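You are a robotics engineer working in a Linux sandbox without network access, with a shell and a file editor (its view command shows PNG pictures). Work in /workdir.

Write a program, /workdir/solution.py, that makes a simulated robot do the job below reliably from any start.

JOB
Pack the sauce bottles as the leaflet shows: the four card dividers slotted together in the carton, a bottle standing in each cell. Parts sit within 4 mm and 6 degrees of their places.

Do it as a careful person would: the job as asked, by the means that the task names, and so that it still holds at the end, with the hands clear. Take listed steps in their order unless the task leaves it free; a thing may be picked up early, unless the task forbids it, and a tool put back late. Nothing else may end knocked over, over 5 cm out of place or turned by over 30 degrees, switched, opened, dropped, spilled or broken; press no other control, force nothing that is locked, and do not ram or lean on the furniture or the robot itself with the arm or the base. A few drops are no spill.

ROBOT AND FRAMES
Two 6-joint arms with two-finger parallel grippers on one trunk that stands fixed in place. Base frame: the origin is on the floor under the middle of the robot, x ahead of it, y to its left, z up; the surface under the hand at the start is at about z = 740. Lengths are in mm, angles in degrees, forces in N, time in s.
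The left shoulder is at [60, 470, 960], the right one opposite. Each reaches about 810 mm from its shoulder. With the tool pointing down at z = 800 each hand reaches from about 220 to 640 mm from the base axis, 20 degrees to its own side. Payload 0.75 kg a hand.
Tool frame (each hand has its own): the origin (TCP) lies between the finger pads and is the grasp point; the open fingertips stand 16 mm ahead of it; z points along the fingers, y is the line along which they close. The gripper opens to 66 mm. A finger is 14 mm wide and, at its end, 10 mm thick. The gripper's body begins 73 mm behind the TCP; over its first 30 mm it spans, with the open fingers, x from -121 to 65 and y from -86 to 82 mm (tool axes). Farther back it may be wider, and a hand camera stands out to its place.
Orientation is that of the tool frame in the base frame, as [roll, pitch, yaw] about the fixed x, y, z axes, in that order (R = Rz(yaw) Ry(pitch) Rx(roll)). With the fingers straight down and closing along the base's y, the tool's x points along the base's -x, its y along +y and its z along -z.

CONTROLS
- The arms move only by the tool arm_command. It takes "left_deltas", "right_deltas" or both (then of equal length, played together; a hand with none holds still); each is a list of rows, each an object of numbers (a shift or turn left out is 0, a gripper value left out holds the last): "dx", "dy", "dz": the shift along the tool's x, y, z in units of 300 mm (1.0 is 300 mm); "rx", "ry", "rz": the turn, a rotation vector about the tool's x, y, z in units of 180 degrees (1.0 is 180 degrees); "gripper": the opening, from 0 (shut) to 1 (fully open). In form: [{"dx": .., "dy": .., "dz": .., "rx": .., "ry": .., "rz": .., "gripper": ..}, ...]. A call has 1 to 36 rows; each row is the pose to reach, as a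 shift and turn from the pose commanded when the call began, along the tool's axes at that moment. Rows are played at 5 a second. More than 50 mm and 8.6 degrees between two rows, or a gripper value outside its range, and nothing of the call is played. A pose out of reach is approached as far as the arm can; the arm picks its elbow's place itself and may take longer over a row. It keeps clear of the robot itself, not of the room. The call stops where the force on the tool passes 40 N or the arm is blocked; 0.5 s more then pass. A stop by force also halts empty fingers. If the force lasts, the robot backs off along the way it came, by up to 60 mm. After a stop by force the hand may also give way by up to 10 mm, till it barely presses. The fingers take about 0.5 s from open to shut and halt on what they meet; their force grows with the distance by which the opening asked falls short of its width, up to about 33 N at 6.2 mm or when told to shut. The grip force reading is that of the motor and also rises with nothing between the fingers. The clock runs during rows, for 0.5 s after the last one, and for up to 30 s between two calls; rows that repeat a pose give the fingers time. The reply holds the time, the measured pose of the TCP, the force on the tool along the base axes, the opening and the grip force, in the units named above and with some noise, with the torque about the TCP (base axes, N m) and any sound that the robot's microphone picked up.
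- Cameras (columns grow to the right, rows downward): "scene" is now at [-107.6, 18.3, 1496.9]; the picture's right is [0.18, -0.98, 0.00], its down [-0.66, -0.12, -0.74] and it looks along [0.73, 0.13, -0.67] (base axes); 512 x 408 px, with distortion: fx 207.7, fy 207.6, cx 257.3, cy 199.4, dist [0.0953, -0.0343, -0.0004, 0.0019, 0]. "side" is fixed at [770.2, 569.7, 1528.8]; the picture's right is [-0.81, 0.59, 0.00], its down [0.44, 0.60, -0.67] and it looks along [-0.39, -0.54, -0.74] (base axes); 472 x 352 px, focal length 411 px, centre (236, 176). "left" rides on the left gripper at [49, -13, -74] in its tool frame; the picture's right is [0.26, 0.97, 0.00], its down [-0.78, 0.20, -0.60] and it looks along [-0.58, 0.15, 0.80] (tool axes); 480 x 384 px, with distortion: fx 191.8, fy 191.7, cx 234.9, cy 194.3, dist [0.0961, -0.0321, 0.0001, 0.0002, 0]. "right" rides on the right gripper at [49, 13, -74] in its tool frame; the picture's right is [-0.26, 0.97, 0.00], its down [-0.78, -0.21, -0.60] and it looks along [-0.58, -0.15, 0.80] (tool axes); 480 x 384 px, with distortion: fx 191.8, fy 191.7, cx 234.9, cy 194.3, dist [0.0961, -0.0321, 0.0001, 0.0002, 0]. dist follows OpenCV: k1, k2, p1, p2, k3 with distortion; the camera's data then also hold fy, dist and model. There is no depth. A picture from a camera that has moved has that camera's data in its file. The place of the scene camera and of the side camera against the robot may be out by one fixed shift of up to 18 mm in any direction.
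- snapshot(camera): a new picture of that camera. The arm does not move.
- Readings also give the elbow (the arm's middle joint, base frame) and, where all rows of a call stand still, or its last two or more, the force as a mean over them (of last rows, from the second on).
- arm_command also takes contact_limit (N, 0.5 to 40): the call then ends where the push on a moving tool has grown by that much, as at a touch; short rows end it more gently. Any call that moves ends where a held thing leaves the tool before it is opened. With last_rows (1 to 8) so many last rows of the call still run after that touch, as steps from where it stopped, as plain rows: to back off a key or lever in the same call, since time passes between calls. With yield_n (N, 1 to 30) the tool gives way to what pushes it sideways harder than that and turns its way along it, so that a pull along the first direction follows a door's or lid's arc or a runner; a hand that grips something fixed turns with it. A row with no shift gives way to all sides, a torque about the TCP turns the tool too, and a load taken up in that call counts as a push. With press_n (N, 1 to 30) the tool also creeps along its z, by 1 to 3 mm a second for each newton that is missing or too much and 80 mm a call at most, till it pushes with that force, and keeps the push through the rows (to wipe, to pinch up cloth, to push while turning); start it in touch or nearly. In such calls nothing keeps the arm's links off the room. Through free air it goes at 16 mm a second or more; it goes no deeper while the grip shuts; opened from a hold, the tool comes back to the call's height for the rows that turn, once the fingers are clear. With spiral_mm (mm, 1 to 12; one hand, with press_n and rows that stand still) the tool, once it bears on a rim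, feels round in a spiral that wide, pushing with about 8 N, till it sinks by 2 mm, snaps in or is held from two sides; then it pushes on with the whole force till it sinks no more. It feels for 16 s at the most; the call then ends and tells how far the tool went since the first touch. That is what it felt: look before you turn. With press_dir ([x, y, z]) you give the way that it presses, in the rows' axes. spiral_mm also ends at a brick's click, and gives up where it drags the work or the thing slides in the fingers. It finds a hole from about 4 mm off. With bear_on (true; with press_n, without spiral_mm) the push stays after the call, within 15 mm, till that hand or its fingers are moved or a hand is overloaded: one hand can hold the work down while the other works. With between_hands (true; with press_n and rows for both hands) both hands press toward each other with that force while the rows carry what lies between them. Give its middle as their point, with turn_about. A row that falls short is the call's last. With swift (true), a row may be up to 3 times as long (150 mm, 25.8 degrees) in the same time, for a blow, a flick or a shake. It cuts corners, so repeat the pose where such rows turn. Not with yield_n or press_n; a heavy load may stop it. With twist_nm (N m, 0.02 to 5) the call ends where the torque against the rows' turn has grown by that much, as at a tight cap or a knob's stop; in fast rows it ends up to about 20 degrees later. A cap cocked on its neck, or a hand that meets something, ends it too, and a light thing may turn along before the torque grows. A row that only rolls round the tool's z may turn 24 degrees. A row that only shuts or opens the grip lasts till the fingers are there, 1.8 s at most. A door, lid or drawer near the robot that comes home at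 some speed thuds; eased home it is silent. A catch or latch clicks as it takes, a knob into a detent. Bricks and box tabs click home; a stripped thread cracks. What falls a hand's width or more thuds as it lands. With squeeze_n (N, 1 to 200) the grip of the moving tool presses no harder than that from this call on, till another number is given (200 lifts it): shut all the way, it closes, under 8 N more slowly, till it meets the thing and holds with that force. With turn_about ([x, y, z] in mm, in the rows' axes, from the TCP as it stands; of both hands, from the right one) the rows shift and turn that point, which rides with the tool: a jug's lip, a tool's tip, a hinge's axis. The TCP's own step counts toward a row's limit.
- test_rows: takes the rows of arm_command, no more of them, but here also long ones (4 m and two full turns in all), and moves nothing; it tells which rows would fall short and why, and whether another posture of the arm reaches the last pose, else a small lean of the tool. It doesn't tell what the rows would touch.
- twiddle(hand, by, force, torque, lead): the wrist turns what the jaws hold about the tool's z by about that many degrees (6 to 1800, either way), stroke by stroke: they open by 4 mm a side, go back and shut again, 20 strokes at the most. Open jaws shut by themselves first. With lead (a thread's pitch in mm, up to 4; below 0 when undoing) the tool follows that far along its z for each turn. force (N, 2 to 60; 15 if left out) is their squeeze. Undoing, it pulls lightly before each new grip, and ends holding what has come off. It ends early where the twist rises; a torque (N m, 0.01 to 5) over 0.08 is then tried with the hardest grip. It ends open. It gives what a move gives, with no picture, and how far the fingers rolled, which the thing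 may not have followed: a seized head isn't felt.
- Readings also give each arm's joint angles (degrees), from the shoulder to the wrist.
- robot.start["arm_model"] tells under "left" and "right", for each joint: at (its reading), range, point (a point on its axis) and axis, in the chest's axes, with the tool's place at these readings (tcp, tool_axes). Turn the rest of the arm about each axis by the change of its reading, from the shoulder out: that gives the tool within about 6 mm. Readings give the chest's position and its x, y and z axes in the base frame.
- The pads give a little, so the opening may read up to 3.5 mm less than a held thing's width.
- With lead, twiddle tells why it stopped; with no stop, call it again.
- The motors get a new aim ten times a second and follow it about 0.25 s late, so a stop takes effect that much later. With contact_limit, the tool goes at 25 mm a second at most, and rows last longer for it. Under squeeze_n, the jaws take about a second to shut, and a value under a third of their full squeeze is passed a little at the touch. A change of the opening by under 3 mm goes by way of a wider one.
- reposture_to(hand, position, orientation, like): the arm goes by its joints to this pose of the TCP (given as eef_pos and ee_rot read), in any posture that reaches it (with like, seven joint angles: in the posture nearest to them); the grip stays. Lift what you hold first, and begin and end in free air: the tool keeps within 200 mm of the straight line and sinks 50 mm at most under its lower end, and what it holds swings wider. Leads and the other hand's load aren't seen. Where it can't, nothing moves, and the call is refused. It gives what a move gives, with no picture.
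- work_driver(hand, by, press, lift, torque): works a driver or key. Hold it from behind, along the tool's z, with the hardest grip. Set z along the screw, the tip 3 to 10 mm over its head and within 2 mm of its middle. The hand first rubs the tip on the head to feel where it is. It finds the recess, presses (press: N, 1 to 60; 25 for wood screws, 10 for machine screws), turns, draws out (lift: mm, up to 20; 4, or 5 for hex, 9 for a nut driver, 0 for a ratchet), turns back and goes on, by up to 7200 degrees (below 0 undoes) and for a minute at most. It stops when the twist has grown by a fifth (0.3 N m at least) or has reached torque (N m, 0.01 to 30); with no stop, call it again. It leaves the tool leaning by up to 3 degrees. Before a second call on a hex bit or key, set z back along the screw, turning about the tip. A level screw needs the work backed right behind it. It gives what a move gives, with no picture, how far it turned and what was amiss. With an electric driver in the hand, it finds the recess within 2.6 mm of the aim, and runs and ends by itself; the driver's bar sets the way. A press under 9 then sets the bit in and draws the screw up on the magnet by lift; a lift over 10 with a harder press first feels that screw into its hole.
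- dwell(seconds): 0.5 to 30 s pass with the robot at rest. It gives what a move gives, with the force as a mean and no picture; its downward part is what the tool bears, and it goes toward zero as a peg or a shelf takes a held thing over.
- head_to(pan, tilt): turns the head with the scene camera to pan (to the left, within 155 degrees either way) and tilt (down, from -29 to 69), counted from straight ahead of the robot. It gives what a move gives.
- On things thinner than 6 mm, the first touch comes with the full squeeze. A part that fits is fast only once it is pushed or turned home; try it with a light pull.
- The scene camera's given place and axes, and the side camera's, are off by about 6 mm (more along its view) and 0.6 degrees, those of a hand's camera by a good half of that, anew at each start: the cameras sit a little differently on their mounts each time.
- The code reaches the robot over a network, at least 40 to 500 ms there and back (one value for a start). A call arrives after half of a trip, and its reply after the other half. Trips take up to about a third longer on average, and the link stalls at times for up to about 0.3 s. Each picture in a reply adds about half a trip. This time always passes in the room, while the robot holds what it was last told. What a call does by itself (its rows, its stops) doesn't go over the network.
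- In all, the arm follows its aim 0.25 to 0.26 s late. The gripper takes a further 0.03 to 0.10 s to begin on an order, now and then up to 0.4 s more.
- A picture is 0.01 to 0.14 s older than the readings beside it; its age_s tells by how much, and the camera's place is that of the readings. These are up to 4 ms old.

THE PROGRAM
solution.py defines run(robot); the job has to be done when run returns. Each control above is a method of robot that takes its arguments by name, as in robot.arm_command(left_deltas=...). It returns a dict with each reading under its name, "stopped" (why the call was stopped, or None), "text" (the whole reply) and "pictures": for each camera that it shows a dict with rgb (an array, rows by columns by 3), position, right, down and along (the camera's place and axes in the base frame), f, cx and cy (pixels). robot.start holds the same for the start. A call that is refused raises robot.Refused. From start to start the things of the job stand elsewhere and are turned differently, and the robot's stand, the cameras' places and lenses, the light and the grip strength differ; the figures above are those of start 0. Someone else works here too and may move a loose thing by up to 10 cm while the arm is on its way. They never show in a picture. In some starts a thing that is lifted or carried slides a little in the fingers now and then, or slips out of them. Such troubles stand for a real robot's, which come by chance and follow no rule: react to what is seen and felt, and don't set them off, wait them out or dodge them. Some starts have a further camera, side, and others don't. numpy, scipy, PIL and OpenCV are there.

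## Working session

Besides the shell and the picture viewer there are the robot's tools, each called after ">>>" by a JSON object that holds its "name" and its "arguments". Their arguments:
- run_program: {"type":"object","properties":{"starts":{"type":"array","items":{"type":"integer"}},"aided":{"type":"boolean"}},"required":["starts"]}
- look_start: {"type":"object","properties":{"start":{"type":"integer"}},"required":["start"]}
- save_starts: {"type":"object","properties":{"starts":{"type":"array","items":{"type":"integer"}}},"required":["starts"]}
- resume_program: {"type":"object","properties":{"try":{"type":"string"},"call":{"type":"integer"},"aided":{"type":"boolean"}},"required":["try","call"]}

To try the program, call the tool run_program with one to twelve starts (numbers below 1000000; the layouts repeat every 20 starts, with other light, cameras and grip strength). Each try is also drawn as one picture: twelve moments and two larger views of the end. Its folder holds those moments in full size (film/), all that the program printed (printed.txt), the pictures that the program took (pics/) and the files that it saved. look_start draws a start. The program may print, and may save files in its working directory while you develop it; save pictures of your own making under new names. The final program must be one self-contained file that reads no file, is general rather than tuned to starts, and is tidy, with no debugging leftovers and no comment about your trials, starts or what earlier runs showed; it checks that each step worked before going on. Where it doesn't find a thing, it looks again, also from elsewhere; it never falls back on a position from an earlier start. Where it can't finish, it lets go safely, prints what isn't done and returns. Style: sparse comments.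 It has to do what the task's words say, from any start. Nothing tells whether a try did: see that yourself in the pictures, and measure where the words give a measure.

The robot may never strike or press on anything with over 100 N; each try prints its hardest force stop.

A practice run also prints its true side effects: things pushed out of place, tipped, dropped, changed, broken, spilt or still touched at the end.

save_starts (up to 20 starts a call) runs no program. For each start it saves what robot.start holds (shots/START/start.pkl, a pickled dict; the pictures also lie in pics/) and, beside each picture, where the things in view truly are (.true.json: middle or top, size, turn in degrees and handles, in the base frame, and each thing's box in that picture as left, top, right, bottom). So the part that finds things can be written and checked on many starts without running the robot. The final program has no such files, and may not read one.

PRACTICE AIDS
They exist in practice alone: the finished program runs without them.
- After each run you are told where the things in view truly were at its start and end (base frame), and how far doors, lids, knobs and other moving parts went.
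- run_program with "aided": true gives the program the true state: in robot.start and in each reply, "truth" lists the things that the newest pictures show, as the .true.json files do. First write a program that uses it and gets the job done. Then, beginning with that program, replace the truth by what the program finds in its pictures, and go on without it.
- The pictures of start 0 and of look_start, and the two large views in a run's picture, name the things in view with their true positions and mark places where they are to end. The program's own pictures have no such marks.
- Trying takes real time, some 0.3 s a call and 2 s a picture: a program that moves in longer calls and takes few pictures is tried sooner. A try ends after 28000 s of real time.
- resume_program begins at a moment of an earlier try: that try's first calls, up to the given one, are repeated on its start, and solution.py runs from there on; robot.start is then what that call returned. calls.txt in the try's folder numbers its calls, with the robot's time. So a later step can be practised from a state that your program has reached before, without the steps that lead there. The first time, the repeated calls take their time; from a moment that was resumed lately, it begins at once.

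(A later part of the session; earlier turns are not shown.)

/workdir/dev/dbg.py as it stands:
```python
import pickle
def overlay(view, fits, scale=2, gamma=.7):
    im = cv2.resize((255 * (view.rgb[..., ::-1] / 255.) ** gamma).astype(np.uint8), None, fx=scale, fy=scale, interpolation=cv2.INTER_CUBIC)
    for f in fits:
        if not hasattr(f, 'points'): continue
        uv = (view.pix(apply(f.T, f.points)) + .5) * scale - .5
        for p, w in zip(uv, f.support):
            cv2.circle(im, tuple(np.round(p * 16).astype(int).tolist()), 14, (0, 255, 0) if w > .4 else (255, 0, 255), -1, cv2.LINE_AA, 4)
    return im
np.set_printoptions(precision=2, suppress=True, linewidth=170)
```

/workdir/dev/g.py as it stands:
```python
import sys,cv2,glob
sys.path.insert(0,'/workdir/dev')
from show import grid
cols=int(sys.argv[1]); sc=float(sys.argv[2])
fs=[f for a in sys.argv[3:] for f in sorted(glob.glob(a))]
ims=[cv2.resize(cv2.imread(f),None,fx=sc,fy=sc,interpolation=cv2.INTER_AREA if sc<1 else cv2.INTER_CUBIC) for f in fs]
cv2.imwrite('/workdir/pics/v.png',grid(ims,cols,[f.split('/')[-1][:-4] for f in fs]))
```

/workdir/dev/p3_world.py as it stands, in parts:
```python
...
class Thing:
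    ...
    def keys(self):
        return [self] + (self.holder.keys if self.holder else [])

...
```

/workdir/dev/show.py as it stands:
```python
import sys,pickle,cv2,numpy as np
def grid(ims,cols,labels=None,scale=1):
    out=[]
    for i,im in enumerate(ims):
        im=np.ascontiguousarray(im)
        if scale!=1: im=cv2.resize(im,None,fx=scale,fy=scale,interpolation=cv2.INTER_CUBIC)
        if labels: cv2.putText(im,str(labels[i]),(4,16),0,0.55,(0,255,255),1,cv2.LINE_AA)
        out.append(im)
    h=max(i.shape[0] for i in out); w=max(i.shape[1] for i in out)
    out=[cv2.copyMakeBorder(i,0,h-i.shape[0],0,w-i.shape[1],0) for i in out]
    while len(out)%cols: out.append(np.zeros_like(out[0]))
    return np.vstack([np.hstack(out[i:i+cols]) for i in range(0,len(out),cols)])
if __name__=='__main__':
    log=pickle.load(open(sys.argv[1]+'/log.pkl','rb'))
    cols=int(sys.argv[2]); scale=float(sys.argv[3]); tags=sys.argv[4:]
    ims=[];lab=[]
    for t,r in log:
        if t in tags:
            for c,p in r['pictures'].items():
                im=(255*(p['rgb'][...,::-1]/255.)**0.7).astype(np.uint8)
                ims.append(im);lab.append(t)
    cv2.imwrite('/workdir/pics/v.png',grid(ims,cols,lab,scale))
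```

```bash
cd /workdir; head -c 5000 runs/005_start6/printed.txt; echo; head -30 runs/005_start6/calls.txt; python - <<'E'
import pickle
log=pickle.load(open('runs/005_start6/log.pkl','rb'))
n,k,r=log[1]
print(n, r.keys()); print(r['text']); print(r['pictures'].keys())
print(log[0][2].keys())
for t in log[0][2]['truth']: print(t)
E
```

```text
mount 0.8796990043042427 [ 2.04  0.87  4.28  0.1  -0.64  0.72]
  see box box score 0.68 n 749 [  8.02  -6.25 -11.41   0.17  -1.84  -1.26] sd [0.35 0.29 0.49 0.19 0.32 0.19] 0.4s
  see box rack score 0.92 n 71 [-0.72  2.27  0.74  0.11  0.19 -0.5 ] sd [0.22 0.41 0.62 0.26 0.13 0.2 ] 0.1s
mount 0.9105802279300791 [ 3.57 -2.93 -0.87  0.07  0.34  0.26]
  see boxR box score 0.82 n 435 [-9.13 -0.83 -7.9   0.27  1.25  0.2 ] sd [0.91 0.44 0.85 0.28 0.46 0.29] 0.4s
  see boxR rack score 0.63 n 58 [-0.25  0.73  0.43  0.03  0.14 -0.2 ] sd [0.55 1.15 0.93 0.45 0.22 0.3 ] 0.1s
pre miss [-0.92  2.06 -4.58] 0.7 lag [ 0.21  0.56 -0.44  0.41  0.39 -0.3 ] F [ 4.4 -5.  -1.9] gap 29.8
  see rack rack score 0.90 n 405 [ 3.83 -2.   -0.71 -0.21  0.04 -0.89] sd [0.33 0.26 0.23 0.16 0.25 0.16] 0.4s
  see rack box score 0.34 n 352 [ 1.25  0.16 -1.87  0.52 -0.02  0.33] sd [0.45 0.34 0.34 0.11 0.14 0.2 ] 0.1s
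pre2 miss [-0.44  1.19 -1.24] 0.5 lag [-0.37 -0.69 -0.2   0.48 -0.01 -0.15] F [ 1.8 -0.9  2.9] gap 29.8
  see rack rack score 0.87 n 249 [ 0.54  0.14  0.04  0.01  0.03 -0.  ] sd [0.89 0.17 0.13 0.1  0.21 0.13] 0.2s
  see rack box score 0.47 n 319 [ 1.21  0.46 -0.6   0.17  0.    0.36] sd [0.39 0.61 0.27 0.08 0.1  0.19] 0.1s
at miss [ 0.21  0.84 -0.16] 0.3 lag [-0.33 -0.51 -0.35  0.56  0.37 -0.52] F [1.  0.5 2.9] gap 29.8
at miss [ 0.21  0.84 -0.16] 0.3 lag [-0.33 -0.51 -0.35  0.56  0.37 -0.52] F [1.  0.5 2.9] gap 29.8
shut miss [-0.12  1.47 -0.07] 0.5 lag [-0.36 -0.48 -0.27  1.15  0.09 -0.79] F [0.6 0.6 5.3] gap 2.0
up miss [ 0.98  1.39 -2.21] 0.8 lag [-0.28  0.53  0.69  0.74 -0.17 -1.18] F [ 0.6  0.5 -4.1] gap 2.0
  see held card0 score 0.67 n 27 [-0.15  2.53  2.01  0.04  1.86 -0.37] sd [1.56 0.25 1.25 0.3  1.22 0.45] 0.1s
  see held rack score 0.91 n 290 [ 0.52  1.05 -1.29 -0.05  0.11 -0.62] sd [0.42 0.33 0.4  0.18 0.24 0.18] 0.2s
  see held box score 0.93 n 142 [ 0.26 -0.12 -1.34  0.3  -0.06 -0.02] sd [0.33 0.3  0.58 0.19 0.16 0.21] 0.1s
over miss [-1.83  0.34  0.37] 0.8 lag [-0.34 -0.46  0.34  0.07  0.08 -0.66] F [-8.4  9.5 -1. ] gap 2.0
  see over box score 0.79 n 351 [ 1.28 -1.45  3.67 -0.49  0.04  0.08] sd [0.28 0.38 0.29 0.26 0.25 0.17] 0.1s
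  see over card0 score 0.42 n 35 [ 0.01  0.04 -0.19  0.01 -0.02 -0.03] sd [1.48 0.22 1.18 0.26 1.2  0.38] 0.0s
  see overR box score 0.77 n 364 [ 0.08 -0.04  0.06  0.03 -0.05  0.06] sd [0.64 0.32 0.68 0.17 0.37 0.18] 0.1s
  see overR card0 score 0.27 n 226 [ 3.16  0.76  0.8  -0.26 -1.74 -0.5 ] sd [0.68 0.64 0.55 0.43 0.41 0.32] 0.1s
rim miss [-1.23  1.04  1.13] 0.3 lag [ 0.35  1.1   0.13 -0.26  0.35  0.27] F [ 1.3 -2.8 -3. ] gap 2.0
  see rim box score 0.80 n 348 [-0.03 -0.33  0.21 -0.09  0.09 -0.02] sd [0.23 0.35 0.23 0.22 0.21 0.14] 0.2s
  see rim card0 score 0.39 n 36 [-0.01  0.   -0.06 -0.01 -0.01 -0.  ] sd [1.45 0.2  1.15 0.24 1.19 0.35] 0.0s
  see rimR box score 0.78 n 345 [ 0.08 -0.04  0.03 -0.02 -0.03  0.01] sd [0.53 0.26 0.58 0.15 0.33 0.15] 0.1s
  see rimR card0 score 0.26 n 224 [ 3.09  0.46  1.2  -0.17 -1.46 -0.38] sd [0.69 0.56 0.55 0.4  0.43 0.29] 0.1s
h94 miss [-0.65 -1.09  2.04] 0.5 lag [ 0.16 -0.33 -0.5  -0.16  0.51  0.3 ] F [-1.2  1.2  1.7] gap 2.0
h85 miss [-0.13 -0.46  1.47] 0.7 lag [-0.43 -0.5  -0.21  0.28  0.15  0.24] F [0.5 0.5 3.1] gap 2.0
  see in box score 0.75 n 295 [ 0.08 -0.61  0.31 -0.08  0.07 -0.11] sd [0.2  0.4  0.18 0.21 0.21 0.13] 0.1s
  see in card0 score 0.39 n 30 [-0.01  0.   -0.03 -0.   -0.    0.  ] sd [1.44 0.2  1.13 0.23 1.19 0.34] 0.0s
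  see inR box score 0.74 n 337 [-0.19 -0.22  0.12 -0.02  0.16  0.  ] sd [0.48 0.24 0.52 0.13 0.3  0.13] 0.1s
  see inR card0 score 0.28 n 194 [ 2.83  0.16  1.14 -0.02 -1.67 -0.38] sd [0.74 0.49 0.6  0.39 0.48 0.28] 0.1s
h77 miss [ 1.25 -0.45  2.16] 0.4 lag [-0.25 -0.55 -0.08 -0.23  0.18  0.26] F [-1.4  1.4  3. ] gap 2.0
h68 miss [ 1.25 -0.01  2.69] 0.3 lag [ 0.4  -0.52  0.03  0.01 -0.07  0.2 ] F [ 1.7 -2.1  1.6] gap 2.0
h55 miss [0.22 0.54 1.21] 0.4 lag [ 0.35 -0.43 -0.39  0.01  0.15  0.35] F [-0.3 -0.4  3.5] gap 2.0
h42 miss [0.66 0.12 1.54] 0.4 lag [ 0.35 -0.52 -0.15  0.08  0.02  0.21] F [-3.5  2.2  1. ] gap 2.0
  see in box score 0.59 n 223 [ 0.14 -1.42  0.24 -0.39 -0.17 -0.17] sd [0.13 0.39 0.15 0.2  0.21 0.14] 0.2s
  see in card0 score 0.96 n 23 [ 0.01  0.13 -1.09 -0.08 -0.52 -0.17] sd [1.1  0.18 1.01 0.22 0.96 0.29] 0.0s
  see inR box score 0.69 n 383 [-0.16 -0.12  0.08 -0.02  0.03 -0.02] sd [0.47 0.23 0.46 0.12 0.3  0.12] 0.1s
  see inR card0 score 0.26 n 156 [ 1.21 -0.03  1.19 -0.04 -1.12 -0.23] sd [0.89 0.45 0.61 0.39 0.56 0.29] 0.0s
h30 miss [-0.83 -1.23  2.82] 0.6 lag [-0.5  -0.15 -0.67  0.34  0.64  0.15] F [-2.5  2.4  3.3] gap 2.0
h18 miss [-1.46 -0.11  0.69] 0.3 lag [-0.45 -0.3  -0.74  0.04  0.44  0.11] F [ 0.9 -1.   3. ] gap 2.0
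h8 miss [-1.05 -0.18  0.35] 0.3 lag [-0.43 -0.41 -0.61  0.04  0.4   0.15] F [ 1.7 -1.4  2.9] gap 2.0
h0 miss [-1.43  0.06 -3.96] 0.4 lag [-0.41 -0.75 -0.86 -0.21  0.88  0.46] F [0.6 0.5 7.7] gap 2.0
  see in box score 0.54 n 132 [ 0.95 -1.28  1.06 -0.15 -0.12  0.29] sd [0.18 0.
1 3.1 s arm_command
2 3.2 s snapshot
3 6.8 s arm_command
4 6.9 s snapshot
5 10.6 s arm_command
6 10.7 s snapshot
7 12.9 s arm_command
8 13.2 s snapshot
9 15.5 s arm_command
10 17.0 s arm_command
11 20.4 s arm_command
12 20.6 s snapshot
13 24.3 s arm_command
14 24.4 s snapshot
15 24.9 s snapshot
16 26.5 s arm_command
17 27.3 s arm_command
18 28.2 s arm_command
19 29.0 s arm_command
20 30.1 s arm_command
21 30.2 s snapshot
22 30.8 s snapshot
23 32.2 s arm_command
24 33.0 s arm_command
25 33.9 s arm_command
26 34.9 s arm_command
27 36.0 s arm_command
28 36.1 s snapshot
29 36.6 s snapshot
30 38.2 s arm_command
arm_command dict_keys(['stopped', 'text', 'time_s', 'left_eef_pos', 'left_ee_rot', 'left_force', 'left_wrist_torque', 'left_finger_gap', 'left_finger_force', 'left_joint angles', 'left_elbow', 'right_eef_pos', 'right_ee_rot', 'right_force', 'right_wrist_torque', 'right_finger_gap', 'right_finger_force', 'right_joint angles', 'right_elbow', "left joints allow a turn about the tool's z of", 'chest position', 'chest axes', 'head pan, tilt', 'truth', 'pictures'])
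time_s: 3.1
left_eef_pos: [416.2, 74.7, 967.7]
left_ee_rot: [-179.6, 10.0, 101.1]
left_force: [-4.6, 4.6, -0.7]
left_wrist_torque: [-0.01, -0.1, 0.12]
left_finger_gap: 66.1
left_finger_force: 0.1
left_joint angles: [45.8, 30.8, 0.0, 63.6, 5.9, 77.6, -34.0]
left_elbow: [203.9, 320.5, 1185.0]
right_eef_pos: [380.2, -353.5, 1077.1]
right_ee_rot: [-179.7, -1.0, -179.9]
right_force: [-0.6, 0.1, 0.2]
right_wrist_torque: [-0.01, 0.02, 0.01]
right_finger_gap: 66.2
right_finger_force: 0.0
right_joint angles: [20.0, -2.8, 0.0, 90.1, 0.1, 93.8, 19.8]
right_elbow: [101.5, -456.0, 1264.8]
left joints allow a turn about the tool's z of: [140.0, -210.0]
chest position: [0.1, 0.1, 959.9]
chest axes: [[1.0, 0.0, 0.0], [0.0, 1.0, 0.0], [0.0, 0.0, 1.0]]
head pan, tilt: [-5.9, 60.4]
dict_keys([])
dict_keys(['stopped', 'text', 'time_s', 'left_eef_pos', 'left_ee_rot', 'left_force', 'left_wrist_torque', 'left_finger_gap', 'left_finger_force', 'left_joint angles', 'left_elbow', 'right_eef_pos', 'right_ee_rot', 'right_force', 'right_wrist_torque', 'right_finger_gap', 'right_finger_force', 'right_joint angles', 'right_elbow', 'chest position', 'chest axes', 'head pan, tilt', 'truth', 'pictures', 'arm_model'])
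{'name': 'bottle carton', 'centre': [417.0, 15.0, 792.0], 'size': [157.0, 157.0, 104.0], 'yaw': -79.0, 'tilt': 0, 'foot_top_z': [740.0, 844.0]}
{'name': 'card divider', 'centre': [336.0, 201.0, 786.0], 'size': [146.0, 3.0, 80.0], 'yaw': -82.0, 'tilt': 0, 'foot_top_z': [746.0, 826.0]}
{'name': 'card divider', 'centre': [380.0, 206.0, 786.0], 'size': [146.0, 3.0, 80.0], 'yaw': -82.0, 'tilt': 0, 'foot_top_z': [746.0, 826.0]}
{'name': 'card divider', 'centre': [425.0, 212.0, 786.0], 'size': [146.0, 3.0, 80.0], 'yaw': -82.0, 'tilt': 180, 'foot_top_z': [746.0, 826.0]}
{'name': 'card divider', 'centre': [469.0, 218.0, 786.0], 'size': [146.0, 3.0, 80.0], 'yaw': -82.0, 'tilt': 180, 'foot_top_z': [746.0, 826.0]}
{'name': 'sauce bottle', 'centre': [414.0, -162.0, 788.0], 'size': [38.0, 38.0, 96.0], 'yaw': 97.0, 'tilt': 0, 'foot_top_z': [740.0, 836.0]}
{'name': 'sauce bottle', 'centre': [391.0, -256.0, 788.0], 'size': [38.0, 38.0, 96.0], 'yaw': 144.0, 'tilt': 0, 'foot_top_z': [740.0, 836.0]}
{'name': 'sauce bottle', 'centre': [477.0, -340.0, 788.0], 'size': [38.0, 38.0, 96.0], 'yaw': -92.0, 'tilt': 0, 'foot_top_z': [740.0, 836.0]}
{'name': 'sauce bottle', 'centre': [538.0, -286.0, 788.0], 'size': [38.0, 38.0, 96.0], 'yaw': -111.0, 'tilt': 0, 'foot_top_z': [740.0, 836.0]}
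{'name': 'sauce bottle', 'centre': [330.0, -359.0, 788.0], 'size': [38.0, 38.0, 96.0], 'yaw': -174.0, 'tilt': 0, 'foot_top_z': [740.0, 836.0]}
{'name': 'sauce bottle', 'centre': [561.0, -134.0, 788.0], 'size': [38.0, 38.0, 96.0], 'yaw': -96.0, 'tilt': 0, 'foot_top_z': [740.0, 836.0]}
{'name': 'sauce bottle', 'centre': [346.0, -155.0, 788.0], 'size': [38.0, 38.0, 96.0], 'yaw': -180.0, 'tilt': 0, 'foot_top_z': [740.0, 836.0]}
{'name': 'sauce bottle', 'centre': [280.0, -215.0, 788.0], 'size': [38.0, 38.0, 96.0], 'yaw': 40.0, 'tilt': 0, 'foot_top_z': [740.0, 836.0]}
{'name': 'sauce bottle', 'centre': [484.0, -191.0, 788.0], 'size': [38.0, 38.0, 96.0], 'yaw': 40.0, 'tilt': 0, 'foot_top_z': [740.0, 836.0]}
{'name': 'divider holder', 'centre': [402.0, 209.0, 755.0], 'size': [124.0, 170.0, 30.0], 'yaw': -82.0, 'tilt': 0, 'foot_top_z': [740.0, 770.0]}
{'name': 'lock lead', 'centre': [368.0, 394.0, 743.0], 'corners': [[290.0, 407.0, 742.0], [290.0, 376.0, 742.0], [463.0, 371.0, 746.0], [463.0, 418.0, 746.0]], 'top_z': 747.0}
```

View /workdir/runs/005_start6/film.png

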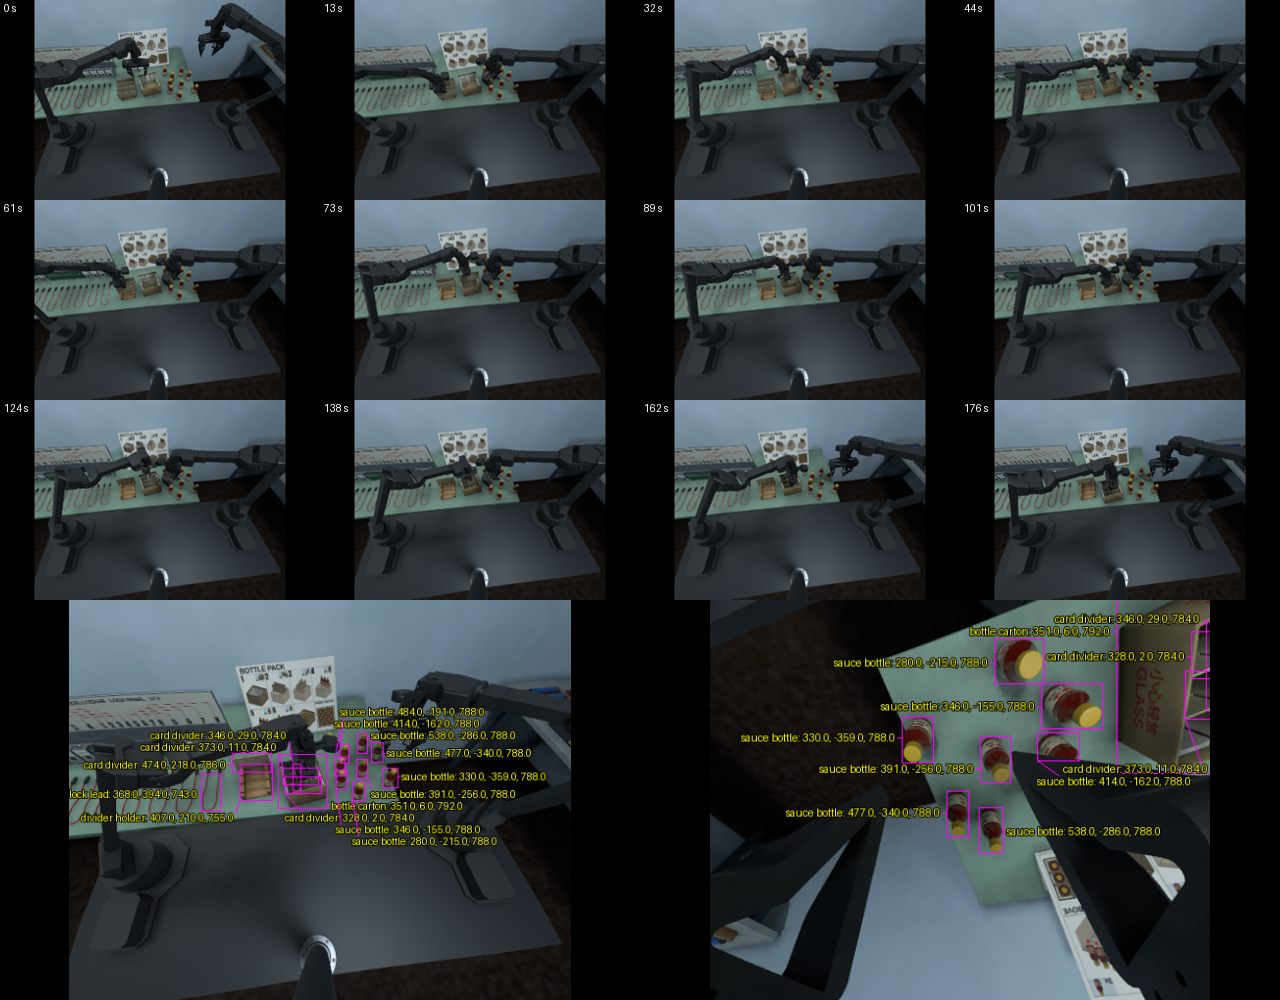

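```bash
cd /workdir; python dev/g.py 2 0.75 runs/005_start6/o03_rack.png runs/005_start6/o05_held.png runs/005_start6/o36_rim.png runs/005_start6/o37_rimR.png; cat dev/t6.py
```

```text
exec(open('/workdir/dev/p1_geom.py').read()); exec(open('/workdir/dev/dbg.py').read())
import json,sys
sys.path.insert(0,'dev')
from show import grid
from scipy.optimize import linear_sum_assignment
L=json.load(open('dev/layouts.json')); st=pickle.load(open('shots/6/start.pkl','rb'))
K=[Kinematics(st,s) for s in ('left','right')]
LIM=592
def need(k,p,yaw,z):
    for lean in (15,20,25,30,35,40):
        if k.stretch(hand_pose([p[0],p[1],z],yaw,lean)@shift(0,0,-7))<LIM: return lean
    return 99
rad=lambda k,p: heading(np.subtract(p[:2],k.shoulder[:2]))
def cards(x,y,a):
    T=pose(rz(a),(x,y,0))
    return max([need(K[0],apply(T,[s,0,0]),a-90,930) for s in (-23,23)]+[need(K[0],apply(T,[0,s,0]),a,930) for s in (-23,23)])
def bots(x,y,a,B):
    T=pose(rz(a),(x,y,0)); cells=[apply(T,[i,j,0]) for i in (46,0,-46) for j in (46,0,-46)]
    nc=np.array([[need(k,c,rad(k,c),948) for c in cells] for k in K]); nb=np.array([[need(k,b,rad(k,b),948) for b in B] for k in K])
    cost=np.maximum(nb[:,:,None],nc[:,None,:]).min(0); i,j=linear_sum_assignment(cost**3.)
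    return sorted(cost[i,j].tolist())[::-1][:4], nb.min(0).max()
ims=[]
for s,l in L.items():
    x,y,a=l['box']; R=pose(rz(l['rack'][2]),(*l['rack'][:2],0))
    print(s,l['box'],'cards',cards(x,y,a),'rack',max(need(K[0],apply(R,[0,d,0]),l['rack'][2],930) for d in (-67,67)),'bots',*bots(x,y,a,l['bots']))
    im=np.full((290,450,3),255,np.uint8); px=lambda p:(int(225-p[1]/2),int(390-p[0]/2))
    for T,h in ((pose(rz(a),(x,y,0)),(78,78)),(R,(73,85))):
        cv2.polylines(im,[np.array([px(apply(T,[u*h[0],v*h[1],0])) for u,v in ((1,1),(1,-1),(-1,-1),(-1,1))])],True,(0,90,160),2)
    for b in l['bots']: cv2.circle(im,px(b),9,(0,0,200),-1)
    for k in K:
        for r in (640,680): cv2.circle(im,px(k.shoulder),r//2,(180,180,180),1)
    cv2.putText(im,s,(5,20),0,.7,(0,0,0),2); cv2.rectangle(im,(0,0),(449,289),(0,0,0))
    ims.append(im)
cv2.imwrite('pics/v.png',grid(ims,4))
```

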